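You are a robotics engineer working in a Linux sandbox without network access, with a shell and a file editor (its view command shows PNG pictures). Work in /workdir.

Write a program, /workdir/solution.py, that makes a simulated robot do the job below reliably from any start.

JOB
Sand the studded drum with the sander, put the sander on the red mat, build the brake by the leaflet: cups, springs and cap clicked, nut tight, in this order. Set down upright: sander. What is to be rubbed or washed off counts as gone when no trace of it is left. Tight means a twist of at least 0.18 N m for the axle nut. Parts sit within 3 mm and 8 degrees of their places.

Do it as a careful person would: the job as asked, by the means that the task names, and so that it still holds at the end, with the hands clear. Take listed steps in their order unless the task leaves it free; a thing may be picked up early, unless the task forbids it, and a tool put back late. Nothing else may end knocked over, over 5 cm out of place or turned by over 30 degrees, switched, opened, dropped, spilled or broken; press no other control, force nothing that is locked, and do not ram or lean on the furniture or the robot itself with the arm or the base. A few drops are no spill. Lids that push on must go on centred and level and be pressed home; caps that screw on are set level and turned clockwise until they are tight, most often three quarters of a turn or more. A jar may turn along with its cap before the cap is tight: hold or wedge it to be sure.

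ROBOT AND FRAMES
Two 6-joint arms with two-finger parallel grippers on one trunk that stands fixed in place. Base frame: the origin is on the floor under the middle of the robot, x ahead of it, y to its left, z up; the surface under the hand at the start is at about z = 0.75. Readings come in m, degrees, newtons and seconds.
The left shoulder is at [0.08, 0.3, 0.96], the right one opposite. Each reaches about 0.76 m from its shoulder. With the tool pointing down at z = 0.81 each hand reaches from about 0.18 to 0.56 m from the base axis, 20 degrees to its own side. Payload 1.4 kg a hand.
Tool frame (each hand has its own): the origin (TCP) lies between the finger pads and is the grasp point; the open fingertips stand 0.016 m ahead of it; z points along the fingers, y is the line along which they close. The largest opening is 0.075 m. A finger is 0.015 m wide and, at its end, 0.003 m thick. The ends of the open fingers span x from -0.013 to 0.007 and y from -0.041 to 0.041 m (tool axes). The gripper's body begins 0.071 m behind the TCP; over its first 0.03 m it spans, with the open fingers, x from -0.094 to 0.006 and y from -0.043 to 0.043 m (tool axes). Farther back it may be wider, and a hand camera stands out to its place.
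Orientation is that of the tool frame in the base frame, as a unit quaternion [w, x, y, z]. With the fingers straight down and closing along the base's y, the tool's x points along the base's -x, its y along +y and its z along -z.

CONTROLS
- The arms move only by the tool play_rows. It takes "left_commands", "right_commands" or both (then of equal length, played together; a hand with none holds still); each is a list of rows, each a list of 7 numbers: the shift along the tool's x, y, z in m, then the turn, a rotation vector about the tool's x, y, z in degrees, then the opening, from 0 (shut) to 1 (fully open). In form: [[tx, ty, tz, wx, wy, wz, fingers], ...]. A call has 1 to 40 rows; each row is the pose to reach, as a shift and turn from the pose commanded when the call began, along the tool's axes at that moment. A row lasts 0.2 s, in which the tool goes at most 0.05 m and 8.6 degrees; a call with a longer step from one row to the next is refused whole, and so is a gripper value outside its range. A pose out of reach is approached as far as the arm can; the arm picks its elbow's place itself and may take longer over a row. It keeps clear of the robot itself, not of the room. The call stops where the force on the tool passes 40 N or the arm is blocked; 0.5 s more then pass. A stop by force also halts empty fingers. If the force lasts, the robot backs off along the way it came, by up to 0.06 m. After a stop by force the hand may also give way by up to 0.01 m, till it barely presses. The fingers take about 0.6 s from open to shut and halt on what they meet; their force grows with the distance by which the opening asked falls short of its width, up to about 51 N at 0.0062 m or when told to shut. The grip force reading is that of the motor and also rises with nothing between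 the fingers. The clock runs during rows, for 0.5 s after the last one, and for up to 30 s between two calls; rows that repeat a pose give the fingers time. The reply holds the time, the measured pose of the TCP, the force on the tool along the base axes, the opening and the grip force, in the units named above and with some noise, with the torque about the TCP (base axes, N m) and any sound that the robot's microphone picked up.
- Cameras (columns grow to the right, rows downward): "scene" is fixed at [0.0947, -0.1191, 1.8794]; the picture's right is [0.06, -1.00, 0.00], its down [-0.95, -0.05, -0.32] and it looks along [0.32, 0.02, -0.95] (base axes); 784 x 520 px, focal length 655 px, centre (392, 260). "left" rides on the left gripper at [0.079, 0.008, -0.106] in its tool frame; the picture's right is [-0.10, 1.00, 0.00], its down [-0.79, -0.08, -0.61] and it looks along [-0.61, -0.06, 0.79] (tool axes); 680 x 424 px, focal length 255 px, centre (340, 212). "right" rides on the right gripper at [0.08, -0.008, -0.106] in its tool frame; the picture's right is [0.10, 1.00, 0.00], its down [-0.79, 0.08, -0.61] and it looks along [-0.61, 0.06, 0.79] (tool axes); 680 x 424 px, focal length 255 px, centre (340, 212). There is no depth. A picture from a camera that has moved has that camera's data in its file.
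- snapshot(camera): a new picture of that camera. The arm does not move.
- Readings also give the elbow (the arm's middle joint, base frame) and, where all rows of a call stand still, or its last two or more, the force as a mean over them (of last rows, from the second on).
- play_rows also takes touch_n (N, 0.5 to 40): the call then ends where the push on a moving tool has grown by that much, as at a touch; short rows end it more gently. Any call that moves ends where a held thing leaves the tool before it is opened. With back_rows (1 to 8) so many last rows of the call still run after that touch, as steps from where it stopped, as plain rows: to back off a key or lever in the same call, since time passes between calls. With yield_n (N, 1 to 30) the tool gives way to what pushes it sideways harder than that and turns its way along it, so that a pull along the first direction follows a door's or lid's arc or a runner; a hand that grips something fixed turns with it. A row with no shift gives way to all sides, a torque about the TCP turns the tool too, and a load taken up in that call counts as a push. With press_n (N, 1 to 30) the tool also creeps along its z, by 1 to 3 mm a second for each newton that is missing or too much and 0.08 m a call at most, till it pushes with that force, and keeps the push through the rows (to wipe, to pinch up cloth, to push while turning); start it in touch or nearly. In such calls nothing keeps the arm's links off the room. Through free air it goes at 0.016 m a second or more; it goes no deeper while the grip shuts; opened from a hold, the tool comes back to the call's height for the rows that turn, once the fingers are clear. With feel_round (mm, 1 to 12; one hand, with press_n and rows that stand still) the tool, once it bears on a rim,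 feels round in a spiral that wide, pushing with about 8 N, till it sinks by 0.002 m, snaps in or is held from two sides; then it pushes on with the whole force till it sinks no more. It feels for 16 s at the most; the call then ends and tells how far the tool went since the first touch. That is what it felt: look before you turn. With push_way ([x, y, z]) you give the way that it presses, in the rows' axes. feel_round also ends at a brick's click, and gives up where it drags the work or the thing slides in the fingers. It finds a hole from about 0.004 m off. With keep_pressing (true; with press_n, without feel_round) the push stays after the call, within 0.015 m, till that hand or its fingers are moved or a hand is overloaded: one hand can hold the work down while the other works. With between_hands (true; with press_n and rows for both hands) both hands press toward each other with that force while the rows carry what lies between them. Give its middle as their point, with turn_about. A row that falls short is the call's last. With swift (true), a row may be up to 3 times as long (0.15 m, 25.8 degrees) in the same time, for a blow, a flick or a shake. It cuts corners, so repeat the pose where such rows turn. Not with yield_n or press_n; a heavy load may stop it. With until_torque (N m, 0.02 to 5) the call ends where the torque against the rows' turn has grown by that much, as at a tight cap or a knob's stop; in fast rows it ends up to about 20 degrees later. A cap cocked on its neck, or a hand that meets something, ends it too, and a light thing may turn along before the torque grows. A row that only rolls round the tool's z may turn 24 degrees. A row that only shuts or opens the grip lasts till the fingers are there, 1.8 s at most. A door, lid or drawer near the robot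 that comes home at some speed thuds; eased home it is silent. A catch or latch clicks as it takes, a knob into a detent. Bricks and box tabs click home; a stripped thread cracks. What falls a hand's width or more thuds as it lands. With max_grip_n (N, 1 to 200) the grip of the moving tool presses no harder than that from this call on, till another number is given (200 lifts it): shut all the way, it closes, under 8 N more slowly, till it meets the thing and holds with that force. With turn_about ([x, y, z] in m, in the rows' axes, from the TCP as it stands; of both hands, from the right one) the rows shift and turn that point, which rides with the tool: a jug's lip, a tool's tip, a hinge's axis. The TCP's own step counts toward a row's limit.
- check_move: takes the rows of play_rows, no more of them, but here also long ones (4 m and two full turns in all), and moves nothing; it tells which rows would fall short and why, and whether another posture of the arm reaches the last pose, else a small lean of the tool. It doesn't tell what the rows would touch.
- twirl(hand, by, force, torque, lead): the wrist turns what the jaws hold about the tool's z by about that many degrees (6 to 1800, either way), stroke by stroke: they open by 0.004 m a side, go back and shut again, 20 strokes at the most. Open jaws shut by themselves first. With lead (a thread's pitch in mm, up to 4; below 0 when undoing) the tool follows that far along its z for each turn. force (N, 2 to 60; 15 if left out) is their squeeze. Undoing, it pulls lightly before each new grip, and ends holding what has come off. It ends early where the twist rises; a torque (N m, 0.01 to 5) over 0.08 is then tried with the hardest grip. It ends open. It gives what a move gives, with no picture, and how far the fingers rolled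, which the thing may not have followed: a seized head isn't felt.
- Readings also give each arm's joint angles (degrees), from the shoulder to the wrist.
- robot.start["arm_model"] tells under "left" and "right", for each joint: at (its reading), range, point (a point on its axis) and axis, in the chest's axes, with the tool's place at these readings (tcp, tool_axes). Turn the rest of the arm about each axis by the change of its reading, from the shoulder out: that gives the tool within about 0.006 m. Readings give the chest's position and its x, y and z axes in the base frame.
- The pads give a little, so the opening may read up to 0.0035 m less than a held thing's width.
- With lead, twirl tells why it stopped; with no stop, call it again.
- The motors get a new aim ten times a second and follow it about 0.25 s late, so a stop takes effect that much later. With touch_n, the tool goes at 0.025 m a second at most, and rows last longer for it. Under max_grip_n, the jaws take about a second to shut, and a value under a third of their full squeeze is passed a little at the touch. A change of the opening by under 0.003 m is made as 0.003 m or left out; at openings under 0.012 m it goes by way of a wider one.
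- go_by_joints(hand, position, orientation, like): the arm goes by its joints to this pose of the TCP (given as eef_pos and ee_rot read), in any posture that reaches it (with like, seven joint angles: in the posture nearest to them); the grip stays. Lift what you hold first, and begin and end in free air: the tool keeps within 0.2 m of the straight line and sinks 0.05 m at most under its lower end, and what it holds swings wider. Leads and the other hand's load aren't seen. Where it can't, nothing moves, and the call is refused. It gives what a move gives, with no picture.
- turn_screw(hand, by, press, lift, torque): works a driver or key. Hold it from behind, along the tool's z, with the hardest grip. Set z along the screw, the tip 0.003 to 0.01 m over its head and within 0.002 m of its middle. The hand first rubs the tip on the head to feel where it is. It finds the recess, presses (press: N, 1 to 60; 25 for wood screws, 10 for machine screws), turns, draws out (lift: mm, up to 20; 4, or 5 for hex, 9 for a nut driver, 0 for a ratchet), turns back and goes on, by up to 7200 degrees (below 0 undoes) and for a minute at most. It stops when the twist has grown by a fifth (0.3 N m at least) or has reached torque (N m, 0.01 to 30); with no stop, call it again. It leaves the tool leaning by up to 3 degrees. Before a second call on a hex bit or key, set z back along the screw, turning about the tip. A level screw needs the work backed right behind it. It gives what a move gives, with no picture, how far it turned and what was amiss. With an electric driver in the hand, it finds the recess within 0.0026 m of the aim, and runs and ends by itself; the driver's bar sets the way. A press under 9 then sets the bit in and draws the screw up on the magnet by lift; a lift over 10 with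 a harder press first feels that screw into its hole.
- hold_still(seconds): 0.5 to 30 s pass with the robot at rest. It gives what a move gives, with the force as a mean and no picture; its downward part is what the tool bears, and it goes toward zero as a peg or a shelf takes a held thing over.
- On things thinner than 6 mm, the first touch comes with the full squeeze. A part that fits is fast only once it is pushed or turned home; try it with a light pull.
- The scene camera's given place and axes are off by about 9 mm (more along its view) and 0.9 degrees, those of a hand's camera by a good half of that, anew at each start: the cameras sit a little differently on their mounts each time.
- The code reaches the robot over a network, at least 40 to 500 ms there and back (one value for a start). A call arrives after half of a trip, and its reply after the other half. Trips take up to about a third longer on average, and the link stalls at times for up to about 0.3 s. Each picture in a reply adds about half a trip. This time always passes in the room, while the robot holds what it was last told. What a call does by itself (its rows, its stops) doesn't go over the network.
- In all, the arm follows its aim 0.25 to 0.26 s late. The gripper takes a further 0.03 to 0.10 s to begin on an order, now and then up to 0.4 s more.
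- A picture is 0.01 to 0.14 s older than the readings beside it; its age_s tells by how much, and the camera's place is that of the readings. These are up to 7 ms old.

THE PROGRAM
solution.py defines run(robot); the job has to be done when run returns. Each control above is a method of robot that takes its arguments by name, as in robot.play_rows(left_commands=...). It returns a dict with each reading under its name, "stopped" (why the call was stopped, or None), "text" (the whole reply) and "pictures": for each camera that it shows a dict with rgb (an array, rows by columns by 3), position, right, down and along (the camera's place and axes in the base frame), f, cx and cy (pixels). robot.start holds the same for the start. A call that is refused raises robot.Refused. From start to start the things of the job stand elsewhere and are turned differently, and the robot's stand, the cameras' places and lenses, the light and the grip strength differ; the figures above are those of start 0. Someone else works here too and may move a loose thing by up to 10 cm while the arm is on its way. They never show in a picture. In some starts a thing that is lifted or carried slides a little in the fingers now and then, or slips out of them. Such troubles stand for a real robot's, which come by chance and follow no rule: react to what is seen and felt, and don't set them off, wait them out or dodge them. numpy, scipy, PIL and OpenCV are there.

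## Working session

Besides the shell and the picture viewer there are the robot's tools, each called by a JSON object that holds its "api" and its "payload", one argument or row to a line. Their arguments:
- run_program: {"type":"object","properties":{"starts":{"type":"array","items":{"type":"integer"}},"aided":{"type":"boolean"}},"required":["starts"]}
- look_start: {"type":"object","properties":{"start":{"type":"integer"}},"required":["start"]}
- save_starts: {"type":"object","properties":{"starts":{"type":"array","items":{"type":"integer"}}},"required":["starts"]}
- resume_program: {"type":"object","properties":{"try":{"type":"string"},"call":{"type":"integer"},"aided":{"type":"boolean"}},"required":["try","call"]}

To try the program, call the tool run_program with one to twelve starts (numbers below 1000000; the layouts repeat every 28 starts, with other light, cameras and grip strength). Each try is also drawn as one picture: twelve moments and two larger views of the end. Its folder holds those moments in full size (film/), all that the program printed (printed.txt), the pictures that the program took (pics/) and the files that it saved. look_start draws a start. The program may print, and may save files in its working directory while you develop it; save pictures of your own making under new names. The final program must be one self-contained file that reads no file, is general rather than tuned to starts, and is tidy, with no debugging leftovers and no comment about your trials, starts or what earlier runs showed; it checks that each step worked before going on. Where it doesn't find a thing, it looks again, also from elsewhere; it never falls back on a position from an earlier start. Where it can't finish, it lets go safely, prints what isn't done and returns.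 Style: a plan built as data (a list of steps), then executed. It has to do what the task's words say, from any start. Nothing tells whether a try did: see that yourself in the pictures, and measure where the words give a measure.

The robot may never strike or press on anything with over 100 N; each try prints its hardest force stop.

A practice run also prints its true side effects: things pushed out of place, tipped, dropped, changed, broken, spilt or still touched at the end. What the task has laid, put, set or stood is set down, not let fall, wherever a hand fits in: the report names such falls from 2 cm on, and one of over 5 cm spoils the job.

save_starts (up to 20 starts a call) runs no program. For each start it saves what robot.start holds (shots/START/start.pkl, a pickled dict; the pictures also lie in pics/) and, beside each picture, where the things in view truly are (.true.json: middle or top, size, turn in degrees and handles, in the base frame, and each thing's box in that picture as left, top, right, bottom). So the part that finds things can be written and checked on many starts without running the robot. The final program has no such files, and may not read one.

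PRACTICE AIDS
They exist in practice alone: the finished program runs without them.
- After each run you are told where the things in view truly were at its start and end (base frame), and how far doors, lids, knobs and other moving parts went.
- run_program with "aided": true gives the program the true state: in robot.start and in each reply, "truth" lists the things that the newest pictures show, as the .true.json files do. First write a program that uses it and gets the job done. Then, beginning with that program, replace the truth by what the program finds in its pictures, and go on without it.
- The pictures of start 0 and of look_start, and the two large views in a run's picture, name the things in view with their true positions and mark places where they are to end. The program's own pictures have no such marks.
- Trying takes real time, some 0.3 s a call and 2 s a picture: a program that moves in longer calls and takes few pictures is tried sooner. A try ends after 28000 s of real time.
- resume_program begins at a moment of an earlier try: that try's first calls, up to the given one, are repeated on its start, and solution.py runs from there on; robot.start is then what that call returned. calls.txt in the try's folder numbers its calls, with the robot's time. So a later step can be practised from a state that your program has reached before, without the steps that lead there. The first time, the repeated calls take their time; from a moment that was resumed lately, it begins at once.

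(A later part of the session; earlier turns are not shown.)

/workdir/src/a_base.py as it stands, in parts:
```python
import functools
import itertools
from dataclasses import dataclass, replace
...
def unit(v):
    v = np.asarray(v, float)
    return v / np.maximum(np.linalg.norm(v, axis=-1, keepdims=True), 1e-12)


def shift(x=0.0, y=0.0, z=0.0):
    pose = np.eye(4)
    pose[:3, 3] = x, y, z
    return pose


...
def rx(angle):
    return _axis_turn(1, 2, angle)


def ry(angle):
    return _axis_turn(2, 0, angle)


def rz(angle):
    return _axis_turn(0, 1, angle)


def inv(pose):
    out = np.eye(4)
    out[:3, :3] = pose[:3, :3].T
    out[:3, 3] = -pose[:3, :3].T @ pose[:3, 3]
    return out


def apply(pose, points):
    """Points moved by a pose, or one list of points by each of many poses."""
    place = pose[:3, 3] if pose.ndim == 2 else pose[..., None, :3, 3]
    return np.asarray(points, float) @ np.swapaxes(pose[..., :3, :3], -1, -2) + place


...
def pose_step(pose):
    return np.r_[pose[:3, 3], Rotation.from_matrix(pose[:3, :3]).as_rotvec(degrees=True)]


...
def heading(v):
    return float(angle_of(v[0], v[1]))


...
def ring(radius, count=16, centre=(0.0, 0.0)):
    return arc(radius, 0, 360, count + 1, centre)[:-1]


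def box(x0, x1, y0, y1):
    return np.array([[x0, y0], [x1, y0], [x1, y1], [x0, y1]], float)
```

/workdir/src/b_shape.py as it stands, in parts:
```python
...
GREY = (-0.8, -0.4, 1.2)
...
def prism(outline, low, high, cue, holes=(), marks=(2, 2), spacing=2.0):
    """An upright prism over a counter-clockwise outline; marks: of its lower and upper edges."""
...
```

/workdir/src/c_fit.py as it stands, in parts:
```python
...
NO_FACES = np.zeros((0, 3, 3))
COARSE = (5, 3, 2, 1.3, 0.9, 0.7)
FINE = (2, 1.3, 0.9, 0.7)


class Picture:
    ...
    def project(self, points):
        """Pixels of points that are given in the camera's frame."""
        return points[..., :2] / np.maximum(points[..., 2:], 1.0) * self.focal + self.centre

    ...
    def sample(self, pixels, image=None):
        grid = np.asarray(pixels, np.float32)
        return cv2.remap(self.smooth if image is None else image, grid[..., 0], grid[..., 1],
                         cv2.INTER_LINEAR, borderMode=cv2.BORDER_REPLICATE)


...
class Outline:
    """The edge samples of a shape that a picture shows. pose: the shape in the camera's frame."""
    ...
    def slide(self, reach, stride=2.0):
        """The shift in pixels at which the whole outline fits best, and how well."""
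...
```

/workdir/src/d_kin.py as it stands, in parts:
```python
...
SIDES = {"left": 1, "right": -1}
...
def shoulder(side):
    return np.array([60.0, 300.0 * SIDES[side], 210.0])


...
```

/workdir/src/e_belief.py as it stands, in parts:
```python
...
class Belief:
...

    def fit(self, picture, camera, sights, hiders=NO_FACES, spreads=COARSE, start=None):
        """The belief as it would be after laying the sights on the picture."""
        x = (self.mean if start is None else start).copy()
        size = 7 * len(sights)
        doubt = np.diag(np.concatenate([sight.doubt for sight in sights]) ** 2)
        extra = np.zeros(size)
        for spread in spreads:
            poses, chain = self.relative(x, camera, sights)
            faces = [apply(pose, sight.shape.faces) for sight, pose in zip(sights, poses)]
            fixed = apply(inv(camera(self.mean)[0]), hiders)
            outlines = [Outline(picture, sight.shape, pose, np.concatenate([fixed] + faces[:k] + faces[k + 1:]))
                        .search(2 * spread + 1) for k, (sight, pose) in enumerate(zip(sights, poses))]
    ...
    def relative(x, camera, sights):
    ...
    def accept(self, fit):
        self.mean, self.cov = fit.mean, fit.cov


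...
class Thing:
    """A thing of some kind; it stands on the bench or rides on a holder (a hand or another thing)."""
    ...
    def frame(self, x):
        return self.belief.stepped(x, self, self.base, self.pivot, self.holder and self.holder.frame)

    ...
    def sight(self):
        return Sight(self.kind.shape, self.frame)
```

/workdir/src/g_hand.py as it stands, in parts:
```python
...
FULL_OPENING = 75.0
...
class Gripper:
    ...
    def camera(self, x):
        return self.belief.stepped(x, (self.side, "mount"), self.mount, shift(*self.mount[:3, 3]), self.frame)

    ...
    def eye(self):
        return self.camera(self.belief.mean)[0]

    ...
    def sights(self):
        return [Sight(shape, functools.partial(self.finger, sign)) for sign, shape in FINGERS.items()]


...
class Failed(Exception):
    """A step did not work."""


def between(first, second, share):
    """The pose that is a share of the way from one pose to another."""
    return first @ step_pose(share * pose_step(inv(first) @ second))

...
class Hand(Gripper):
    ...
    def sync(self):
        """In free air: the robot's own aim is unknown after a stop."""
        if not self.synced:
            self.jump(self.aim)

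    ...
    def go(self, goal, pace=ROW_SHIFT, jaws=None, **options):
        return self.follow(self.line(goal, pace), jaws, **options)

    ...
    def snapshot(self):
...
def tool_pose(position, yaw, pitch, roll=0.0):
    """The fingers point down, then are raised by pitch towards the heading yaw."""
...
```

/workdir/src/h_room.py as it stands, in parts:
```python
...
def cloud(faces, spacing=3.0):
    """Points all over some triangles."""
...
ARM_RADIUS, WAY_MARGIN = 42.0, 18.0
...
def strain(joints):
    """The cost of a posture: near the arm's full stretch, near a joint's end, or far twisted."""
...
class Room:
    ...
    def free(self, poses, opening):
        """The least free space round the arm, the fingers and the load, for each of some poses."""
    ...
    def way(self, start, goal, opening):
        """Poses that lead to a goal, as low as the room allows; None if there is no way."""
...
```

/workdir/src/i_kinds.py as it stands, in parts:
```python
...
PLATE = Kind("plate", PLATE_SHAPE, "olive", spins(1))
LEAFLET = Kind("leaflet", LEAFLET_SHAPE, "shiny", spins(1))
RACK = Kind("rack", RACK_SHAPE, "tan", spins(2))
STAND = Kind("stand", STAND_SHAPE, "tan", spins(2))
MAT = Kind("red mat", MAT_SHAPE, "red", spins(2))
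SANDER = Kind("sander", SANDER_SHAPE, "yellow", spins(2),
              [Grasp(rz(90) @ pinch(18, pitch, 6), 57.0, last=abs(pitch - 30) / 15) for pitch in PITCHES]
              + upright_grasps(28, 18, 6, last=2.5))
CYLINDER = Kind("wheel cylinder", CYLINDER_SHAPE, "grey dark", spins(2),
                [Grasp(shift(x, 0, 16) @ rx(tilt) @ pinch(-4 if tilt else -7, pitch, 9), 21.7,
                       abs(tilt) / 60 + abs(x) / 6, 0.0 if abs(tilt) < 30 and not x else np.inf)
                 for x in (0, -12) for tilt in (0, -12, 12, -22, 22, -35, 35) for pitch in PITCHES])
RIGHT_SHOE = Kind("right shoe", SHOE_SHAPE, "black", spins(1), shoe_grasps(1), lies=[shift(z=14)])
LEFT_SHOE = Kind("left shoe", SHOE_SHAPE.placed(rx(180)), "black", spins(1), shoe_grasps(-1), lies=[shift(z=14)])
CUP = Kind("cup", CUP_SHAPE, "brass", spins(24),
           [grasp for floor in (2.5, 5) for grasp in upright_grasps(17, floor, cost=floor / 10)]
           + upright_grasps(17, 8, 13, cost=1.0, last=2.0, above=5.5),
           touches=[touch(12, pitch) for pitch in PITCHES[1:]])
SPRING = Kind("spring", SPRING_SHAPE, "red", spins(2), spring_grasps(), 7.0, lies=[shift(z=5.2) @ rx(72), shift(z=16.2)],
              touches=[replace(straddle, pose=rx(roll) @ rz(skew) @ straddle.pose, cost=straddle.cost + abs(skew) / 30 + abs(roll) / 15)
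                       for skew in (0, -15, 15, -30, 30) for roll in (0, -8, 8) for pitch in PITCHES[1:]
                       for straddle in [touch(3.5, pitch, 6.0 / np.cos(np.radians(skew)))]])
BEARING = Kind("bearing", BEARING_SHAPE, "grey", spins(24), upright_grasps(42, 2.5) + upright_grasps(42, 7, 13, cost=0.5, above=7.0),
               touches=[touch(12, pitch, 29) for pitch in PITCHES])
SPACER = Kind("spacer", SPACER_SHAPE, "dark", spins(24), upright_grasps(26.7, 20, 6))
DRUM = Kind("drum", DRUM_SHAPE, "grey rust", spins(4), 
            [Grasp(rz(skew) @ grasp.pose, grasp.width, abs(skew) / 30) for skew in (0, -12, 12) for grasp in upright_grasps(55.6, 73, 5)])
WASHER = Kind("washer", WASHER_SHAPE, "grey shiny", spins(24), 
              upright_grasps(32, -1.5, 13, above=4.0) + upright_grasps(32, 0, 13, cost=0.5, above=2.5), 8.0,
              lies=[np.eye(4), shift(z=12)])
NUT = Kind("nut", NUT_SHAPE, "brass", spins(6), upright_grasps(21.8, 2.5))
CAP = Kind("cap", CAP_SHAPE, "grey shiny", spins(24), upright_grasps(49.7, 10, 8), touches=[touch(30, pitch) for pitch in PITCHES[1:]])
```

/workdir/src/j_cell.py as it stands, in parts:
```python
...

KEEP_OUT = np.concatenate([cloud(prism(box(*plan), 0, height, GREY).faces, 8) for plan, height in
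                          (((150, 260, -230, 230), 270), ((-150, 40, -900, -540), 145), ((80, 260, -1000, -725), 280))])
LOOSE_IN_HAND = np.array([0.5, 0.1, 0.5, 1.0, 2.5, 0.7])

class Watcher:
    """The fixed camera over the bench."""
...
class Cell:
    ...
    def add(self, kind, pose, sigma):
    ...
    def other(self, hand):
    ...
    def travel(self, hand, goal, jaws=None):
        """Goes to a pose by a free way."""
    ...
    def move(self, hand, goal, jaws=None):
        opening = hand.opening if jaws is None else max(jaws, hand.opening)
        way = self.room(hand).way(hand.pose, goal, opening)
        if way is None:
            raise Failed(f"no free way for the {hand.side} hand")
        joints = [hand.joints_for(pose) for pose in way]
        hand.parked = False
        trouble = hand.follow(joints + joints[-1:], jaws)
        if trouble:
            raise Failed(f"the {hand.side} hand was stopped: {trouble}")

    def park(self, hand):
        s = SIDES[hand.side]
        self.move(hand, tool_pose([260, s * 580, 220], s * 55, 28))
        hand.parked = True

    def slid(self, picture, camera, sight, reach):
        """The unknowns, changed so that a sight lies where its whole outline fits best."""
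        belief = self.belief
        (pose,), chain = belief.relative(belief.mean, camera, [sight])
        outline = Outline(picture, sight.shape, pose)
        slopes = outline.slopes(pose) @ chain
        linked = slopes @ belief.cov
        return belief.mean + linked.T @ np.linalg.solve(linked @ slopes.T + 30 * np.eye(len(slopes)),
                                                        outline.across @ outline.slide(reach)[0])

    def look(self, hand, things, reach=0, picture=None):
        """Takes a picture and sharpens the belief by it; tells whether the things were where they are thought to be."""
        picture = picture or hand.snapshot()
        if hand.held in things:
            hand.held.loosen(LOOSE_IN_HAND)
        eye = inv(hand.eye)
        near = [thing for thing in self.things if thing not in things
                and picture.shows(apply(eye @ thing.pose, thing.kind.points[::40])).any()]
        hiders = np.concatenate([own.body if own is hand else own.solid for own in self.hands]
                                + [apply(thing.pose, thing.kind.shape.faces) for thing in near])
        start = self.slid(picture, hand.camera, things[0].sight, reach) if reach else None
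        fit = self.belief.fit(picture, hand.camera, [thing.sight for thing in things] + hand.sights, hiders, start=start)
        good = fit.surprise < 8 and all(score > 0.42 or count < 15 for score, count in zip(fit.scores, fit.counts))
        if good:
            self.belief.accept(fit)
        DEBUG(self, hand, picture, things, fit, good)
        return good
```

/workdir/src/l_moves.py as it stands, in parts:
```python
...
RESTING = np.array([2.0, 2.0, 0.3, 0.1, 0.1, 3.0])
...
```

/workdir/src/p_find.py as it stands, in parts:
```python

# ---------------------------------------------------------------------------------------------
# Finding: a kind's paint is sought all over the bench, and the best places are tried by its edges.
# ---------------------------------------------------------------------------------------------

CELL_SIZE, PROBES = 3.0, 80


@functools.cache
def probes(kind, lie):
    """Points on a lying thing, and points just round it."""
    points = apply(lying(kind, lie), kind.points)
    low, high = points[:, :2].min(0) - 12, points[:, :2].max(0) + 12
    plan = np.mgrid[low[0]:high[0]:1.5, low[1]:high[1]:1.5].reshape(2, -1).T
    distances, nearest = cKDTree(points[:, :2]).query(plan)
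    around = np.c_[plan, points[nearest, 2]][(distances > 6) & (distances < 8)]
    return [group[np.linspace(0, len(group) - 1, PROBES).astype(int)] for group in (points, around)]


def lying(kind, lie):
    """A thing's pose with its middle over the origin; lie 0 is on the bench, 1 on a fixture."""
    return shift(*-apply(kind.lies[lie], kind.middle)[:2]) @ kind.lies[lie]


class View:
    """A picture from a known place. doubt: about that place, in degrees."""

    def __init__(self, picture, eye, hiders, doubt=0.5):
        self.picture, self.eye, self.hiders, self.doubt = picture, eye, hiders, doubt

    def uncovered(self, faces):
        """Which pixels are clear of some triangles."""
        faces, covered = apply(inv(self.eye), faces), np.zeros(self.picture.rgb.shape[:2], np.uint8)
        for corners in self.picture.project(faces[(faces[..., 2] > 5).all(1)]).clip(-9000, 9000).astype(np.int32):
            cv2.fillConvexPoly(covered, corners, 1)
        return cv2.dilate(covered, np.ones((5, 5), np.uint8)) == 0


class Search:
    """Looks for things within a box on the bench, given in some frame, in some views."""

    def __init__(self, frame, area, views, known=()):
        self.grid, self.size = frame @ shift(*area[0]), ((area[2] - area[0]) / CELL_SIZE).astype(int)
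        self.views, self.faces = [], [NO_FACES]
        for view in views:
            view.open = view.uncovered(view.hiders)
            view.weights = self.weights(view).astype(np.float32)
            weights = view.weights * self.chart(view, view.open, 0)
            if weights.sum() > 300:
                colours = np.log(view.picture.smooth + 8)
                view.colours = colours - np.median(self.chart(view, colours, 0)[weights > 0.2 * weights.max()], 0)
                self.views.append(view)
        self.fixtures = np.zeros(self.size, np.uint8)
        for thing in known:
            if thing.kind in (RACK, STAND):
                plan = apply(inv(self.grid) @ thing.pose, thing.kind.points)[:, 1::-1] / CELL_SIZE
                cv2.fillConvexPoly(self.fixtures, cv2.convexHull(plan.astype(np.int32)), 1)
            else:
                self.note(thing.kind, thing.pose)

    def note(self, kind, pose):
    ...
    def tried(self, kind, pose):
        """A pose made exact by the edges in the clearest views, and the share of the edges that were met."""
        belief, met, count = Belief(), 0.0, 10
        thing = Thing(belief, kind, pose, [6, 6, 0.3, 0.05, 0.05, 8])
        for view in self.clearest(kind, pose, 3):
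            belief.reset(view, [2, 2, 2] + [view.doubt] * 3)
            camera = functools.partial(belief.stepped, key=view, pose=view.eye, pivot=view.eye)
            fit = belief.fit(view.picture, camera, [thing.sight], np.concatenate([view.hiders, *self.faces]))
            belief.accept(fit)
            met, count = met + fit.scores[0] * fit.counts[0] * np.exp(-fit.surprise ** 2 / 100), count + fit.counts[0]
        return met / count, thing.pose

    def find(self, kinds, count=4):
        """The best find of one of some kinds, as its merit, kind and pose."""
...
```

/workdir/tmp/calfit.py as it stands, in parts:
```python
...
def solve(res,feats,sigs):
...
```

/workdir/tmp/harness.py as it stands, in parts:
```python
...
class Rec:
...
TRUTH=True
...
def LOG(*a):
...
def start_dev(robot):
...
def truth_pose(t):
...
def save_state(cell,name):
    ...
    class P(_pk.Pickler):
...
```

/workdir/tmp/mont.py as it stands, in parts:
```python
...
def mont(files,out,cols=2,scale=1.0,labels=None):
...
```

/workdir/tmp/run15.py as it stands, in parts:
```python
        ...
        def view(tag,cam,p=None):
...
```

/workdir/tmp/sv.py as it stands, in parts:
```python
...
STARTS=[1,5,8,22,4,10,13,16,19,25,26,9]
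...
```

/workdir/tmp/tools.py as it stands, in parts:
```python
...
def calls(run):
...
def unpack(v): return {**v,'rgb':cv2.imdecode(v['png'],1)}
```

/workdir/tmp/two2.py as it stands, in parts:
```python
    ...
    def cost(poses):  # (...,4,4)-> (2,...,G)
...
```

View /workdir/tmp/m1.png

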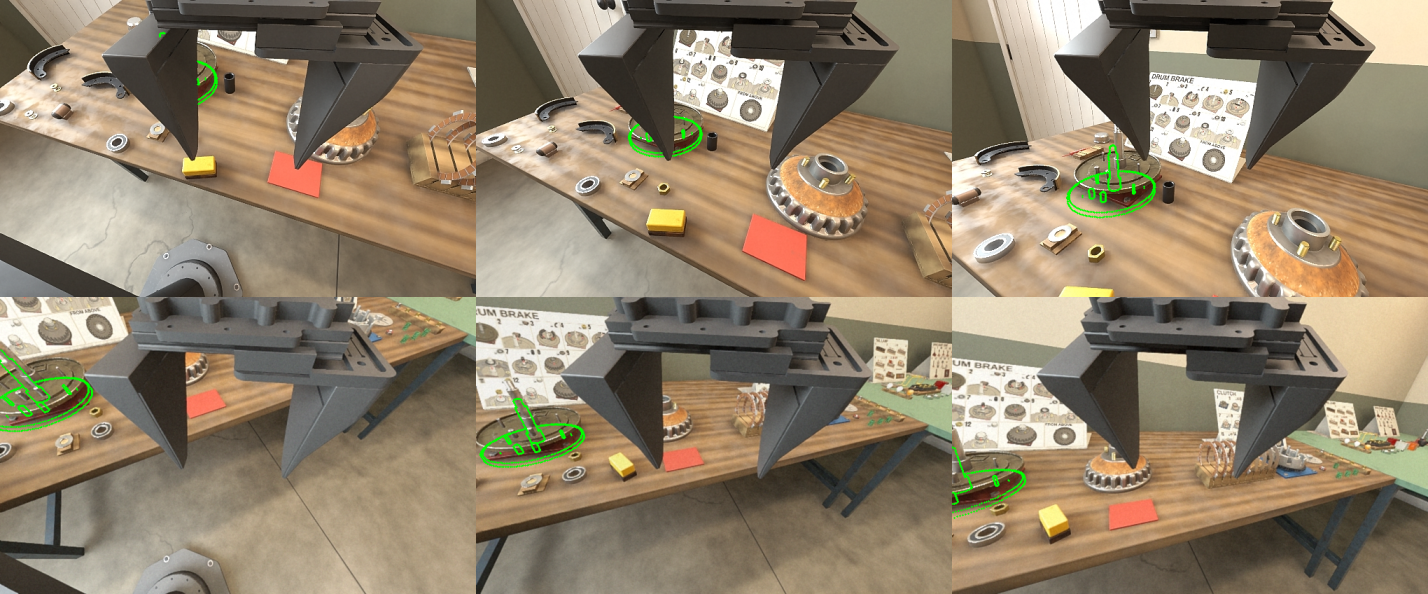

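```bash
cd /workdir && tmp/e <<'E'
# slide moves into the belief
cut('src/j_cell.py','    def slid(self','    def look(self','''    def hiders(self, camera):
        """What of the robot may hide things from a camera."""
        return np.concatenate([hand.body if hand is camera else hand.solid for hand in self.hands])

''')
cut('src/j_cell.py','        hiders = np.concatenate([own.body','        good =','''        hiders = np.concatenate([self.hiders(hand)] + [apply(thing.pose, thing.kind.shape.faces) for thing in near])
        fit = self.belief.fit(picture, hand.camera, [thing.sight for thing in things] + hand.sights, hiders, reach)
''')
sub('src/e_belief.py','''    def fit(self, picture, camera, sights, hiders=NO_FACES, spreads=COARSE, start=None):
        """The belief as it would be after laying the sights on the picture."""
        x = (self.mean if start is None else start).copy()
''','''    def slid(self, picture, camera, sight, reach):
        """The unknowns, changed so that a sight lies where its whole outline fits best, within a reach in pixels."""
        (pose,), chain = self.relative(self.mean, camera, [sight])
        outline = Outline(picture, sight.shape, pose)
        slopes = outline.slopes(pose) @ chain
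        offsets = outline.across @ outline.slide(reach)[0]
        return self.mean + self.cov @ np.linalg.solve(slopes.T @ slopes @ self.cov + 30 * np.eye(len(self.mean)), slopes.T @ offsets)

    def fit(self, picture, camera, sights, hiders=NO_FACES, reach=0, spreads=SPREADS):
        """The belief as it would be after laying the sights on the picture."""
        x = self.slid(picture, camera, sights[0], reach) if reach else self.mean.copy()
''')
sub('src/c_fit.py','''COARSE = (5, 3, 2, 1.3, 0.9, 0.7)
FINE = (2, 1.3, 0.9, 0.7)
''','''SPREADS = (5, 3, 2, 1.3, 0.9, 0.7)   # pixels within which edges are sought, round by round
''')
cut('src/j_cell.py','KEEP_OUT =','LOOSE_IN_HAND','''# What belongs to the work station, in the plate's frame: two fixtures, and the neighbouring job with its leaflet.
FIXTURES = {RACK: shift(70, 200), STAND: shift(-180, -35)}
KEEP_OUT = np.concatenate([cloud(prism(box(*plan), 0, height, GREY).faces, 8) for plan, height in
                          (((-150, 40, -900, -540), 145), ((80, 260, -1000, -725), 280))])
''')
sub('src/p_find.py','if thing.kind in (RACK, STAND):','if thing.kind in FIXTURES:')
sub('src/p_find.py','[thing.sight], np.concatenate([view.hiders, *self.faces]))','[thing.sight], np.concatenate([view.hiders, *self.faces]),\n                             round(view.doubt * view.picture.focal / 40))')
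sub('src/p_find.py','''        thing = Thing(belief, kind, pose, [6, 6, 0.3, 0.05, 0.05, 8])''','''        thing = Thing(belief, kind, pose, [10, 10, 0.3, 0.05, 0.05, 8])''')
open('src/q_survey.py','w').write('''

# ---------------------------------------------------------------------------------------------
# The survey: the plate is found, the hands are measured against it, and then all else is sought.
# ---------------------------------------------------------------------------------------------

SIGHT_LINE = unit([-0.25, 0.0, 1.0])   # from a hand's camera, clear of the fingers
AHEAD, WORK_AREA = box(150, 1100, -600, 700), box(-320, 360, -500, 520)
SURVEY_SPOTS = ((-170, 320), (30, 300), (220, 300), (100, 110), (-170, 110), (-160, -110), (40, -240), (-160, -340))
WANTED = (DRUM, MAT, SANDER, RIGHT_SHOE, LEFT_SHOE, CAP, BEARING, BEARING, SPACER, WASHER, SPRING, SPRING, NUT, CUP, CUP, CYLINDER)
JUST_FOUND = np.array([6, 6, 0.3, 0.05, 0.05, 3])


def outlooks(cell, hand, point):
    """Ever new poses from which a hand's camera has a point in clear view, each with its cost."""
    yaw, pitch, swing, distance = np.mgrid[-45:46:15, -15:56:10, -20:21:20, 230:531:30].reshape(4, -1)
    poses = rz(heading(point - shoulder(hand.side)) + yaw) @ ry(180 - pitch) @ rx(swing)
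    poses[:, :3, 3] = point - apply(poses, [hand.mount[:3, 3]])[:, 0] - distance[:, None] * (poses[:, :3, :3] @ SIGHT_LINE)
    room = cell.room(hand)
    joints = room.joints(poses)
    costs = strain(joints) + distance / 50 + np.abs(pitch - 10) / 40 + np.where(poses[:, 2, 3] > 135, 0, np.inf)
    while costs.min() < np.inf:
        k = costs.argmin()
        if room.free(poses[k:k + 1], FULL_OPENING)[0] >= WAY_MARGIN:
            yield costs[k], poses[k]
            costs += 4 * np.exp(-np.nansum(np.square(joints - joints[k]), axis=1) / 30 ** 2)
        costs[k] = np.inf


def view_from(cell, camera, doubt=0.5):
    picture = camera.snapshot()
    if cell.plate:
        cell.look(camera, cell.marks, 0, picture)
    fingers = [apply(sight.frame(cell.belief.mean)[0], sight.shape.faces) for sight in camera.sights]
    return View(picture, camera.eye, np.concatenate([cell.hiders(camera), *fingers]), doubt)


def views_of(cell, spots, skip):
    """Views of some spots on the bench, each by the hand that sees it best but for some poses, and a view of it all."""
    shots, views = [], []
    for spot in spots:
        options = [(*option, hand) for hand in cell.hands for option in itertools.islice(outlooks(cell, hand, spot), skip, skip + 1)]
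        shots += sorted(options, key=lambda option: option[0])[:1]
    for _, pose, hand in sorted(shots, key=lambda shot: (shot[2].parked, shot[2].side)):
        with contextlib.suppress(NoWay):
            cell.travel(hand, pose, FULL_OPENING)
            views.append(view_from(cell, hand))
    cell.park_all()
    return views + [view_from(cell, cell.watcher)]


def seek(cell, wanted, spots):
    """Finds a thing for each of some kinds: first at some spots, then all over the bench and from other sides."""
    wanted, views, found = list(wanted), [], []
    for attempt, least in enumerate((1.6, 1.55, 1.45, 1.3)):
        views += views_of(cell, spots, attempt)
        search, spots = Search(cell.plate.pose, WORK_AREA, views, cell.things), []
        for first in list(wanted):
            rivals = [kind for kind in set(wanted) if kind.paint == first.paint == RIGHT_SHOE.paint] or [first]
            merit, kind, pose = search.find(rivals)
            LOG("seek", attempt, kind.name, f"{merit:.2f}", apply(inv(cell.plate.pose), pose[:3, 3]), search.last)
            if merit > least:
                search.note(kind, pose)
                found.append(cell.add(kind, pose, JUST_FOUND + (kind is SPRING) * np.array([0, 0, 0.1, 3, 3, 0])))
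                wanted.remove(kind)
            else:
                spots.append(apply(pose, kind.middle))
        if not wanted:
            return found
        if attempt and merit < 1.45 or merit < 1.2:
            spots += survey_spots(cell)
    raise Failed(f"the {wanted[0].name} is nowhere to be seen")


def survey_spots(cell):
    return [apply(cell.plate.pose, [*spot, 0]) for spot in SURVEY_SPOTS]


def find_station(cell):
    """Finds the plate and its leaflet with cameras that are not yet measured."""
    views = [view_from(cell, cell.watcher, 1.0)]
    for hand in cell.hands:
        cell.belief.accept(cell.belief.fit(hand.snapshot(), hand.camera, hand.sights, hand.body, 0, (8, *SPREADS)))
        hand.go(shift(z=50) @ hand.pose @ ry(-15))
        hand.sync()
    for yaw in (-15, 10, -40):
        for hand in cell.hands:
            side = SIDES[hand.side]
            cell.move(hand, tool_pose([330, side * 200, 235], side * yaw, 15))
            views.append(view_from(cell, hand, 4.0))
            cell.park(hand)
        views.append(view_from(cell, cell.watcher, 1.0))
        search = Search(np.eye(4), AHEAD, views)
        leaflet_merit, _, leaflet = search.find([LEAFLET])
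        LOG("leaflet", leaflet_merit, pose_step(leaflet), search.last)
        search.note(LEAFLET, leaflet)
        merit, _, plate = search.find([PLATE])
        LOG("plate", merit, pose_step(plate), search.last)
        if min(merit, leaflet_merit) > 1.0 and np.linalg.norm((plate - leaflet)[:3, 3]) < 450:
            cell.plate = cell.add(PLATE, shift(*plate[:2, 3]) @ rz(heading(leaflet[:3, 0])), [12, 12, 0.7, 0.01, 0.01, 8])
            return cell.add(LEAFLET, leaflet, [12, 12, 0.3, 0.05, 0.05, 3])
    raise Failed("the backing plate is nowhere to be seen")


def turn_plate(cell, hand, picture):
    """Turns the plate's pose to where its pins fit a picture best."""
    belief, base = cell.belief, cell.plate.base

    def merit(yaw):
        cell.plate.base = base @ rz(yaw)
        return belief.fit(picture, hand.camera, [cell.plate.sight], hand.solid, 40).scores[0]

    cell.plate.base = base @ rz(max(range(-24, 25, 6), key=merit))


def measure_hand(cell, hand, first):
    """Looks at the plate from several sides, which shows the arm's and the camera's errors."""
    good = 0
    for _, pose in itertools.islice(outlooks(cell, hand, apply(cell.plate.pose, [0, 0, 60])), 10):
        with contextlib.suppress(NoWay):
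            cell.travel(hand, pose)
            picture = hand.snapshot()
            if first and not good:
                turn_plate(cell, hand, picture)
            good += cell.look(hand, [cell.plate], 50 if good < 3 else 10, picture)
        if good == 5:
            return
    raise Failed(f"the {hand.side} hand cannot make out the backing plate")


def survey(cell):
    cell.things, cell.plate = [], None
    leaflet = find_station(cell)
    nearer = min(cell.hands, key=lambda hand: np.linalg.norm(cell.plate.pose[:3, 3] - shoulder(hand.side)))
    measure_hand(cell, nearer, True)
    measure_hand(cell, cell.other(nearer), False)
    cell.park_all()
    cell.look(cell.watcher, [cell.plate], 24)
    cell.look(cell.watcher, [leaflet], 16)
    for kind, pose in FIXTURES.items():
        cell.add(kind, cell.plate.pose @ pose, RESTING)
    seek(cell, WANTED, survey_spots(cell))
''')
sub('src/a_base.py','import functools\n','import contextlib\nimport functools\n')
sub('src/g_hand.py','''    """A step did not work."""
''','''    """A step did not work."""


class NoWay(Failed):
    """A hand has not moved, as there is no free way."""
''')
sub('src/j_cell.py','raise Failed(f"no free way','raise NoWay(f"no free way')
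sub('src/j_cell.py','''        hand.parked = True
''','''        hand.parked = True

    def park_all(self):
        for hand in self.hands:
            if not hand.parked:
                self.park(hand)
''')
open('tmp/run16.py','w').write('''def check_found(cell,T):
    o=[]
    for th in cell.things:
        c=[(np.linalg.norm(apply(th.pose,K.middle)-apply(q,K.middle)),min(np.linalg.norm(pose_step(inv(th.pose@u)@q)[3:]) for u in K.turns)) for K,q in map(truth_pose,T) if K is th.kind]
        if c: d,a=min(c); o.append(f'{d:.0f}' if d<12 and a<15 else f'{th.kind.name}!{d:.0f}/{a:.0f}')
    W=truth_pose(next(t for t in T if t['name']=='axle washer'))[1]@rz(90)@shift(180,35,-12)
    LOG('CHECK',pose_step(inv(W)@cell.plate.pose)[[0,1,5]],*o)
def run(robot):
    global TRUTH; TRUTH=False
    robot=start_dev(robot); T=list(robot.truth or []); snap=Hand.snapshot; ws=Watcher.snapshot
    def wrapped(f):
        def g(s): p=f(s); T.extend(robot.truth or []); return p
        return g
    Hand.snapshot=wrapped(snap); Watcher.snapshot=wrapped(ws); V0=View.__init__
    def vi(s,p,eye,hiders,doubt=.5): V0(s,p,eye,hiders,doubt); robot.note('view',dict(eye=eye,hiders=hiders.astype(np.float32),doubt=doubt))
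    View.__init__=vi
    try:
        cell=Cell(robot); survey(cell); save_state(cell,'surveyed')
    except Exception: LOG(_tb.format_exc()[-400:])
    robot.note('truth',dict(T=T,plate=cell.plate and cell.plate.pose))
    if T: check_found(cell,T)
''')
E
grep -n "COARSE\|FINE" src/[a-z]_*.py; tmp/build.sh tmp/run16.py; python -c "import solution"; cat tmp/lg2.sh
```

```text
#!/bin/bash
cd /workdir; R=${1:--}; [ "$R" = "-" ] && R=$(ls runs | tail -1); grep -v '   T ' runs/$R*/log.txt | sed 's/\.0,/,/g; s/\.0\]/]/g; s/  */ /g; s/\[ /[/g; s/\. / /g; s/, /,/g' | cut -c1-${3:-170} | tail -${2:-60}
```

{"api": "run_program", "payload": {
  "starts": [4,10,13],
  "aided": true
}}

```text
start 4: the program ran to its end; ended at 162 s after 59 calls; force stops 0; side effects: none; picture: runs/058_start4/film.png
truly, at the start (base frame, m): sander middle [0.358, -0.043, 0.768], turned -68.0 degrees; studded drum middle [0.544, -0.273, 0.798], turned 36.0 degrees; red mat top [0.41, -0.22, 0.755], turned -90.0 degrees; wheel cylinder middle [0.39, 0.324, 0.763], turned 3.0 degrees; relined shoe middle [0.528, 0.503, 0.764], turned 96.0 degrees; wheel bearing middle [0.36, 0.486, 0.756], turned 12.0 degrees; relined shoe middle [0.498, 0.281, 0.764], turned 2.0 degrees; wheel bearing middle [0.36, 0.151, 0.756], turned 179.0 degrees; spacer tube middle [0.589, -0.022, 0.772], turned -118.0 degrees; axle washer middle [0.415, 0.085, 0.763], turned -90.0 degrees; hold-down cup middle [0.454, 0.414, 0.756], turned -64.0 degrees; hold-down cup middle [0.363, 0.398, 0.756], turned 105.0 degrees; return spring middle [0.651, 0.357, 0.754], turned -7.0 degrees; return spring middle [0.68, 0.239, 0.754], turned 98.0 degrees; axle nut middle [0.419, 0.01, 0.756], turned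 -68.0 degrees; dust cap middle [0.769, 0.375, 0.765], turned 109.0 degrees
truly, at the end (base frame, m): sander middle [0.358, -0.043, 0.768], turned -68.0 degrees; studded drum middle [0.544, -0.273, 0.798], turned 36.0 degrees; red mat top [0.41, -0.22, 0.755], turned -90.0 degrees; relined shoe middle [0.528, 0.503, 0.764], turned 96.0 degrees; wheel bearing middle [0.36, 0.486, 0.756], turned 12.0 degrees; relined shoe middle [0.498, 0.281, 0.764], turned 2.0 degrees; spacer tube middle [0.589, -0.022, 0.772], turned -118.0 degrees; axle washer middle [0.415, 0.085, 0.763], turned -90.0 degrees; hold-down cup middle [0.454, 0.414, 0.756], turned -64.0 degrees; return spring middle [0.651, 0.357, 0.754], turned -7.0 degrees; return spring middle [0.68, 0.239, 0.754], turned 98.0 degrees; axle nut middle [0.419, 0.01, 0.756], turned -68.0 degrees; dust cap middle [0.769, 0.375, 0.765], turned 109.0 degrees; brake leaflet middle [0.852, 0.056, 0.883], turned -96.0 degrees

start 10: the program crashed; ended at 66 s after 28 calls; force stops 0; side effects: none; picture: runs/058_start10/film.png
truly, at the start (base frame, m): sander middle [0.375, -0.229, 0.768], turned -90.0 degrees; studded drum middle [0.531, -0.201, 0.798], turned 92.0 degrees; red mat top [0.31, -0.27, 0.755], turned -90.0 degrees; wheel cylinder middle [0.637, 0.17, 0.763], turned -38.0 degrees; relined shoe middle [0.46, 0.442, 0.764], turned 104.0 degrees; wheel bearing middle [0.288, 0.468, 0.756], turned -126.0 degrees; relined shoe middle [0.332, 0.164, 0.764], turned 49.0 degrees; spacer tube middle [0.368, 0.263, 0.772], turned -107.0 degrees; axle washer middle [0.315, 0.035, 0.763], turned -90.0 degrees; hold-down cup middle [0.379, 0.309, 0.756], turned 110.0 degrees; hold-down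 cup middle [0.296, 0.309, 0.756], turned -95.0 degrees; return spring middle [0.484, 0.254, 0.754], turned 122.0 degrees; return spring middle [0.601, 0.361, 0.754], turned 169.0 degrees; axle nut middle [0.38, -0.063, 0.756], turned 116.0 degrees; dust cap middle [0.769, 0.292, 0.765], turned -95.0 degrees; cork-lined disc middle [0.405, -0.5, 0.819], turned 0.0 degrees
truly, at the end (base frame, m): sander middle [0.375, -0.229, 0.768], turned -90.0 degrees; studded drum middle [0.531, -0.201, 0.798], turned 92.0 degrees; red mat top [0.31, -0.27, 0.755], turned -90.0 degrees; wheel cylinder middle [0.637, 0.17, 0.763], turned -38.0 degrees; relined shoe middle [0.46, 0.442, 0.764], turned 104.0 degrees; wheel bearing middle [0.288, 0.468, 0.756], turned -126.0 degrees; relined shoe middle [0.332, 0.164, 0.764], turned 49.0 degrees; wheel bearing middle [0.287, -0.043, 0.756], turned 63.0 degrees; spacer tube middle [0.368, 0.263, 0.772], turned -107.0 degrees; axle washer middle [0.315, 0.035, 0.763], turned -90.0 degrees; hold-down cup middle [0.379, 0.309, 0.756], turned 110.0 degrees; hold-down cup middle [0.296, 0.309, 0.756], turned -95.0 degrees; return spring middle [0.484, 0.254, 0.754], turned 122.0 degrees; return spring middle [0.601, 0.361, 0.754], turned 169.0 degrees; axle nut middle [0.38, -0.063, 0.756], turned 116.0 degrees; dust cap middle [0.769, 0.292, 0.765], turned -95.0 degrees
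Traceback (most recent call last):
  File "solution.py", line 2530, in run
    if T: check_found(cell,T)
          ~~~~~~~~~~~^^^^^^^^
  File "solution.py", line 2516, in check_found
    LOG('CHECK',pose_step(inv(W)@cell.plate.pose)[[0,1,5]],*o)
                                 ^^^^^^^^^^^^^^^
AttributeError: 'NoneType' object has no attribute 'pose'

start 13: the program ran to its end; ended at 148 s after 55 calls; force stops 0; side effects: none; picture: runs/058_start13/film.png
truly, at the start (base frame, m): sander middle [0.256, -0.091, 0.768], turned -95.0 degrees; studded drum middle [0.444, -0.17, 0.798], turned -126.0 degrees; red mat top [0.26, -0.22, 0.755], turned -90.0 degrees; wheel cylinder middle [0.216, 0.118, 0.763], turned -95.0 degrees; relined shoe middle [0.367, 0.498, 0.764], turned 70.0 degrees; wheel bearing middle [0.353, 0.383, 0.756], turned -139.0 degrees; relined shoe middle [0.297, 0.229, 0.764], turned -9.0 degrees; wheel bearing middle [0.252, 0.011, 0.756], turned 104.0 degrees; spacer tube middle [0.405, 0.001, 0.772], turned -6.0 degrees; axle washer middle [0.265, 0.085, 0.763], turned -90.0 degrees; hold-down cup middle [0.268, 0.478, 0.756], turned 1.0 degrees; hold-down cup middle [0.283, 0.359, 0.756], turned -146.0 degrees; return spring middle [0.427, 0.271, 0.754], turned 173.0 degrees; return spring middle [0.581, 0.201, 0.754], turned 72.0 degrees; axle nut middle [0.336, 0.056, 0.756], turned -11.0 degrees; dust cap middle [0.635, 0.478, 0.765], turned 108.0 degrees
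truly, at the end (base frame, m): sander middle [0.256, -0.091, 0.768], turned -95.0 degrees; studded drum middle [0.444, -0.17, 0.798], turned -126.0 degrees; red mat top [0.26, -0.22, 0.755], turned -90.0 degrees; wheel cylinder middle [0.216, 0.118, 0.763], turned -95.0 degrees; relined shoe middle [0.367, 0.498, 0.764], turned 70.0 degrees; wheel bearing middle [0.353, 0.383, 0.756], turned -139.0 degrees; relined shoe middle [0.297, 0.229, 0.764], turned -9.0 degrees; wheel bearing middle [0.252, 0.011, 0.756], turned 104.0 degrees; spacer tube middle [0.405, 0.001, 0.772], turned -6.0 degrees; axle washer middle [0.265, 0.085, 0.763], turned -90.0 degrees; hold-down cup middle [0.268, 0.478, 0.756], turned 1.0 degrees; hold-down cup middle [0.283, 0.359, 0.756], turned -146.0 degrees; return spring middle [0.427, 0.271, 0.754], turned 173.0 degrees; return spring middle [0.581, 0.201, 0.754], turned 72.0 degrees; axle nut middle [0.336, 0.056, 0.756], turned -11.0 degrees; dust cap middle [0.635, 0.478, 0.765], turned 108.0 degrees
```

```bash
cd /workdir && tmp/lg2.sh 058_start10 30 150 | grep -v look; echo; tmp/lg2.sh 058_start4 100 110| grep -v 'look.* $' ; tmp/lg2.sh 058_start13 100 110| grep -v 'look.* $' | grep -v 'seek 0.* [12]\.[6-9]\|seek 0.* 2\.'
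```

```text
[14] leaflet 1.3 [745.9 605.3 0 0 0 89.1] [(0.42,0.43),(0.37,0.3),(0.39,0.28)]
[14] plate 0.7 [759.9 -165.2 -0 -0 0 7.4] [(0.3,0.18),(0.48,0.08),(0.31,0.12)]
[21] leaflet 1.3 [747.3 605.5 -0 0 0 89.1] [(0.41,0.43),(0.37,0.31),(0.37,0.29)]
[21] plate 1.5 [501 70 0 0 0 -0.7] [(0.26,0.62),(0.31,0.12),(0.35,0.09)]
[28] leaflet 1.5 [754 596.6 -0 0 -0 -109.8] [(0.37,0.56),(0.42,0.4),(0.38,0.3)]
[28] plate 1.6 [501.5 69 0 0 0 -0.8] [(0.29,0.63),(0.27,0.2),(0.36,0.09)]
[28] cent call last):
 File "solution.py",line 2527,in run
 cell=Cell(robot); survey(cell); save_state(cell,'surveyed')
 ~~~~~~^^^^^^
 File "solution.py",line 2387,in survey
 leaflet = find_station(cell)
 File "solution.py",line 2356,in find_station
 raise Failed("the backing plate is nowhere to be seen")
<run_path>.Failed: the backing plate is nowhere to be seen


[14] leaflet 1.9 [852.6 43 0 0 0 -7.6] [(0.33,0.77),(0.38,0.35),(0.33,0.31)]
[14] plate 0.7 [526.7 -268.2 0.1 -0 0 -14.9] [(0.31,0.21),(0.27,0.22),(0.33,0.1)]
[21] leaflet 1.9 [853.6 42.8 0 0 0 -7.6] [(0.33,0.78),(0.39,0.36),(0.32,0.34)]
[21] plate 0.8 [528.8 -243.4 0 0 0 -5 ] [(0.29,0.24),(0.35,0.2),(0.32,0.09)]
[28] leaflet 1.9 [853.8 42.7 0 0 0 -7.6] [(0.34,0.8),(0.39,0.36),(0.33,0.2)]
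[28] plate 1.7 [602.3 104.3 -0 -0 -0 -0.1] [(0.26,0.7),(0.28,0.22),(0.26,0.18)]
[43] look r plate:0.60/696 f0.75 s10.6 BAD
[47] look r plate:0.63/712 f0.81 s9.4 BAD
[51] look r plate:0.60/669 f0.70 s11.2 BAD
[53] look r plate:0.62/704 f0.80 s9.5 BAD
[55] look r plate:0.60/720 f0.74 s10.9 BAD
[57] look r plate:0.64/782 f0.81 s13.4 BAD
[59] look r plate:0.65/685 f0.81 s8.7 BAD
[59] save_state(cell,'surveyed')
 ~~~~~~^^^^^^
 File "solution.py",line 2390,in survey
 measure_hand(cell,cell.other(nearer),False)
 ~~~~~~~~~~~~^^^^^^^^^^^^^^^^^^^^^^^^^^^^^^^^^
 File "solution.py",line 2382,in measure_hand
 raise Failed(f"the {hand.side} hand cannot make out the backing plate")
<run_path>.Failed: the right hand cannot make out the backing plate

[59] CHECK [-15.1 -14.2 -1.2]
[14] leaflet 1.2 [734.4 262.9 -0 0 -0 116.5] [(0.36,0.44),(0.45,0.35),(0.44,0.28)]
[14] plate 1.7 [446.9 122.6 -0 -0 -0 0.1] [(0.36,0.66),(0.38,0.22),(0.31,0.23)]
[46] look l plate:0.40/200 f0.81 s1.5 BAD
[55] L_OPENING)
 ~~~~~~~~~~~^^^^^^^^^^^^^^^^^^^^^^^^^^
 File "solution.py",line 1277,in travel
 self.move(hand,goal,jaws)
 ~~~~~~~~~^^^^^^^^^^^^^^^^^^
 File "solution.py",line 1288,in move
 raise Failed(f"the {hand.side} hand was stopped: {trouble}")
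<run_path>.Failed: the right hand was stopped: row 40 (row 40: the arm would meet the robot's body; short by 0

[55] CHECK [9.8 3.5 106.4]
```

```bash
cd /workdir && cat > tmp/replay.py <<'E'
from tools import *
from types import SimpleNamespace as NS
class Replay:
    def __init__(s,run):
        s.C=[c for c in calls(run) if c[2] is not None]; s.k=1; s.start=s.fix(s.C[0][2]); s.n=0; s.Refused=type('R',(Exception,),{})
    def fix(s,r): return {**r,'pictures':{k:unpack(v) for k,v in r.get('pictures',{}).items()}}
    def __getattr__(s,name):
        def call(**kw):
            n,k,r=s.C[s.k]
            while n!=name: print('skip',n); s.k+=1; n,k,r=s.C[s.k]
            s.k+=1; s.n+=1; return s.fix(r)
        return call
import tools
def LOG(*a): print(*[f'{x:.1f}' if isinstance(x,float) else x.round(1) if isinstance(x,np.ndarray) else x for x in a],flush=True)
tools.LOG=LOG; tools.DEBUG=lambda *a:None; tools.TT=lambda *a:''
E
tmp/e <<'E'
from replay import *
C=calls('058_start13'); r=[c for c in C if c[0]=='play_rows'][-1]; print(r[2]['text'][:400]); print(r[2]['right_eef_pos'],r[2]['left_eef_pos'],r[2]['right_joint angles'])
R=Replay('058_start4'); cell=Cell(R)
def D(cell,hand,pic,things,fit,good):
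    b=cell.belief; P=cell.plate; B=b.blocks
    print(R.n,hand.side,f'{fit.scores[0]:.2f} s{fit.surprise:.1f}',pose_step(P.frame(fit.mean)[0])[[0,1,2,5]].round(1),np.sqrt(np.diag(fit.cov)[B[P]][:2]).round(1),hand.joints.round(),fit.mean[B[hand.side,'errors']][:6].round(1),fit.mean[B[hand.side,'foot']].round(1),fit.mean[B[hand.side,'mount']].round(1))
tools.DEBUG=D
try: survey(cell)
except Exception as e: print(e)
E
```

```text
clock: 148.2
left_eef_pos: [0.2693, 0.5818, 0.9702]
left_ee_rot: [0.22, -0.415, 0.878, 0.095]
left_ft_force: [0.7, 1.2, 1.0]
left_wrist_torque: [-0.03, 0.01, 0.04]
left_opening: 0.0749
left_grip_force: 0.0
left_joint angles: [-54.2, 1.5, 0.0, 106.9, 44.0, 87.4, -3.1]
left_elbow: [0.0759, 0.3218, 1.2242]
right_eef_pos: [0.1208, 0.1828, 0.8972]
right_ee_rot: [0.152, -0.647, 0.731, 0.154]
right_ft_fo
[0.1208, 0.1828, 0.8972] [0.2693, 0.5818, 0.9702] [82.2, 36.3, 0.0, 76.5, 42.4, 88.0, -0.4]
leaflet 1.9 [852.6  43.    0.    0.    0.   -7.6] [(0.33, 0.77), (0.38, 0.35), (0.33, 0.31)]
plate 0.7 [ 526.7 -268.2    0.1   -0.     0.   -14.9] [(0.31, 0.21), (0.27, 0.22), (0.33, 0.1)]
leaflet 1.9 [853.6  42.8   0.    0.    0.   -7.6] [(0.33, 0.78), (0.39, 0.36), (0.32, 0.34)]
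plate 0.8 [ 528.8 -243.4    0.     0.     0.    -5. ] [(0.29, 0.24), (0.35, 0.2), (0.32, 0.09)]
leaflet 1.9 [853.8  42.7   0.    0.    0.   -7.6] [(0.34, 0.8), (0.39, 0.36), (0.33, 0.2)]
plate 1.7 [602.3 104.3  -0.   -0.   -0.   -0.1] [(0.26, 0.7), (0.28, 0.22), (0.26, 0.18)]
30 left 0.67 s2.9 [588.3 111.6  -0.1  -1.1] [4.8 7.7] [ 25.  37.  73.  38.  90. -36.] [-0.   0.1  0.2  2.3 -1.4  1.8] [ 1.6 -0.5  0.6 -0.   0.1  0. ] [ 2.6  1.5  3.5  0.2 -0.  -0.1]
32 left 0.63 s2.0 [587.8 112.4  -0.1   0. ] [4.7 7.4] [17. 39. 70. 37. 92. 35.] [ 0.   0.2  0.3  2.1 -1.1  3.1] [ 1.6 -0.5  0.4  0.1 -0.2  0. ] [ 2.5  1.5  3.5  0.2  0.1 -0.1]
34 left 0.62 s2.0 [587.4 112.2  -0.   -0.2] [4.7 7.4] [ 19.  23. 106.   1.  93.  17.] [ 0.   0.1  0.4  2.1 -1.2  3. ] [ 1.7 -0.5  0.1  0.1 -0.2  0. ] [ 2.5  1.6  3.6  0.2  0.1 -0. ]
36 left 0.62 s1.1 [587.3 112.4  -0.   -0.1] [4.6 7.4] [ 30.  49.  50.  51. 109.  -8.] [ 0.   0.2  0.5  2.1 -1.1  3. ] [ 1.7 -0.5  0.   0.1 -0.3  0. ] [ 2.6  1.6  3.6  0.2  0.  -0. ]
38 left 0.65 s1.5 [587.7 112.2  -0.1  -0.1] [4.6 7.4] [ 17.  23. 106.   2.  75. -36.] [ 0.   0.2  0.4  2.1 -1.1  3. ] [ 1.6 -0.5  0.6  0.1 -0.3  0. ] [ 2.5  1.7  3.6  0.3  0.  -0. ]
41 right 0.42 s6.5 [576.5  97.2  -0.3  -1.8] [3.2 4.5] [39. 48. 62. 25. 91.  2.] [-1.3 -0.2  0.3  7.4 -0.1 -2.6] [ 6.5  0.7  2.4  0.  -0.1  0. ] [-2.   4.2  8.4 -0.1  0.1 -0.1]
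43 right 0.60 s10.6 [576.4  96.7  -0.7  -1.7] [3.1 4.4] [ 40.  36.  96. -17.  85. -14.] [-1.6 -1.3  4.9  3.5 -0.9 -3.1] [ 6.9  1.7  5.7  0.1 -0.7  0. ] [-2.1  4.9  8.1  0.1  0.2  0.1]
45 right 0.52 s6.2 [576.7 100.   -0.2  -2. ] [3.1 4.5] [ 41.  51.  55.  27.  83. -33.] [-0.7  0.1 -0.5  7.5  0.5 -2.1] [ 6.1 -3.   1.   0.  -0.   0. ] [-2.3  4.6  8.5 -0.   0.2 -0. ]
47 right 0.63 s9.4 [573.   95.   -0.3  -3.2] [3.1 4.4] [ 47.  40.  88.  -9. 114.  33.] [-0.1 -0.9  3.3  5.1  1.5 -0.3] [ 7.1 -6.7  2.4  0.  -0.7  0. ] [-2.   3.9  8.2 -0.2  0.1 -0.2]
49 right 0.50 s7.5 [579.9 105.8   0.1  -1.2] [3.1 4.4] [40. 54. 47. 32. 99. 39.] [-0.8  0.8 -2.8  8.4  0.1 -2.9] [ 5.  -2.3 -0.9  0.1  0.6  0. ] [-2.6  4.2  8.5 -0.2  0.4 -0.1]
51 right 0.60 s11.2 [584.7 114.6  -0.5   0.9] [3.  4.3] [ 25.  52.  63.  15.  48. -19.] [-1.5  1.2 -2.5  7.1 -1.8 -4.8] [ 5.2  4.1  3.8 -0.4  0.7  0. ] [-2.9  3.5  8.3 -0.3  0.6 -0.3]
53 right 0.62 s9.5 [577.6 107.1  -0.1  -2.2] [3.  4.3] [ 55.  57.  55.  20. 134.  27.] [ 0.   1.8 -3.3  8.1  0.2 -0.8] [ 5.5 -9.6  0.9 -0.8 -0.5  0. ] [-2.5  4.7  8.2 -0.   0.4  0.1]
55 right 0.60 s10.9 [583.6 110.3  -0.4   0.7] [3.1 4.3] [29. 41. 85. -6. 62. -4.] [-2.1  0.6 -0.1  6.2 -2.5 -5. ] [ 5.5  6.2  3.  -0.2 -0.2  0. ] [-2.6  4.2  8.3 -0.2  0.4 -0.1]
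57 right 0.64 s13.4 [577.4 103.4  -0.1  -1.2] [3.  4.3] [ 44.  17. 118. -18.  99.  22.] [-0.9 -1.5  3.   5.1 -0.  -2.7] [ 7.4 -0.3  0.4  0.3 -0.2  0. ] [-2.5  3.7  8.4 -0.3  0.4 -0.2]
59 right 0.65 s8.7 [584.8 112.8   0.3   0.6] [3.1 4.3] [32. 53. 45. 38. 75. 10.] [-1.6  1.6 -4.9  9.3 -1.7 -4.8] [ 4.2  3.7 -2.9 -0.3  0.6  0. ] [-2.5  3.8  8.6 -0.3  0.3 -0.2]
the right hand cannot make out the backing plate
```

```bash
cd /workdir && tmp/e <<'E'
from sv import *
ims=[]
for s in STARTS:
    V,cal,T=survey(f'057_start{s}'); P=T['plate']; o=[]
    for tag,side in (('parked','scene'),('outlook','left'),('outlook','right')):
        v=[v for v in V if v['tag']==tag and v['side']==side][0]; view=View(v['pic'],v['eye'],v['hiders']); S=Search(np.eye(4),box(200,800,-500,500),[view])
        px=v['pic'].project(apply(inv(v['eye'])@P,np.c_[np.r_[ring(40,30),ring(60,30),ring(80,30)],np.full(90,45)]))
        ok=v['pic'].sample(px[None],np.uint8(view.open))[0]>0
        if ok.sum()>30:
            c=np.median(v['pic'].sample(px[None],view.colours)[0][ok],0); o.append(f'L{c.mean():5.2f} u{c[0]-c[2]:5.2f} v{c[1]-(c[0]+c[2])/2:5.2f}')
        else: o.append(' '*20)
        if s in (4,10,13,9): ims.append(cv2.resize(v['pic'].rgb[...,::-1][::1 if side=='scene' else -1,::1 if side=='scene' else -1],(400,255),interpolation=cv2.INTER_AREA))
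    print(s,*o,sep=' | ')
mont(ims,'tmp/m1.png',3)
E
```

```text
1 | L-0.06 u-0.09 v 0.04 | L-0.17 u-0.09 v 0.04 | L-0.22 u-0.11 v 0.02
5 | L 0.04 u-0.03 v 0.04 | L-0.18 u-0.07 v 0.04 | L-0.25 u-0.05 v 0.03
8 | L-0.18 u-0.05 v 0.03 | L-0.14 u-0.05 v 0.03 | L-0.27 u-0.05 v 0.02
22 | L-0.15 u-0.06 v 0.04 | L-0.08 u 0.02 v 0.03 | L-0.31 u 0.14 v-0.05
4 | L-0.15 u-0.03 v 0.04 | L-0.13 u-0.07 v 0.05 | L-0.25 u-0.15 v 0.01
10 | L-0.17 u-0.05 v 0.03 | L-0.12 u-0.06 v 0.01 | L-0.19 u-0.05 v 0.02
13 | L-0.11 u-0.04 v 0.04 | L-0.13 u-0.03 v 0.03 | L-0.19 u-0.11 v 0.01
16 | L-0.19 u-0.03 v 0.04 | L-0.13 u-0.09 v 0.05 | L-0.23 u-0.10 v 0.03
19 | L-0.17 u-0.01 v 0.03 | L-0.10 u-0.09 v 0.03 | L-0.21 u-0.09 v 0.03
25 | L-0.21 u-0.04 v 0.04 | L-0.13 u-0.06 v 0.05 | L-0.17 u-0.11 v 0.02
26 | L-0.15 u-0.02 v 0.04 | L-0.17 u-0.05 v 0.04 | L-0.24 u-0.03 v 0.02
9 | L-0.08 u-0.04 v 0.05 | L-0.15 u-0.05 v 0.05 | L-0.21 u-0.08 v 0.05
```

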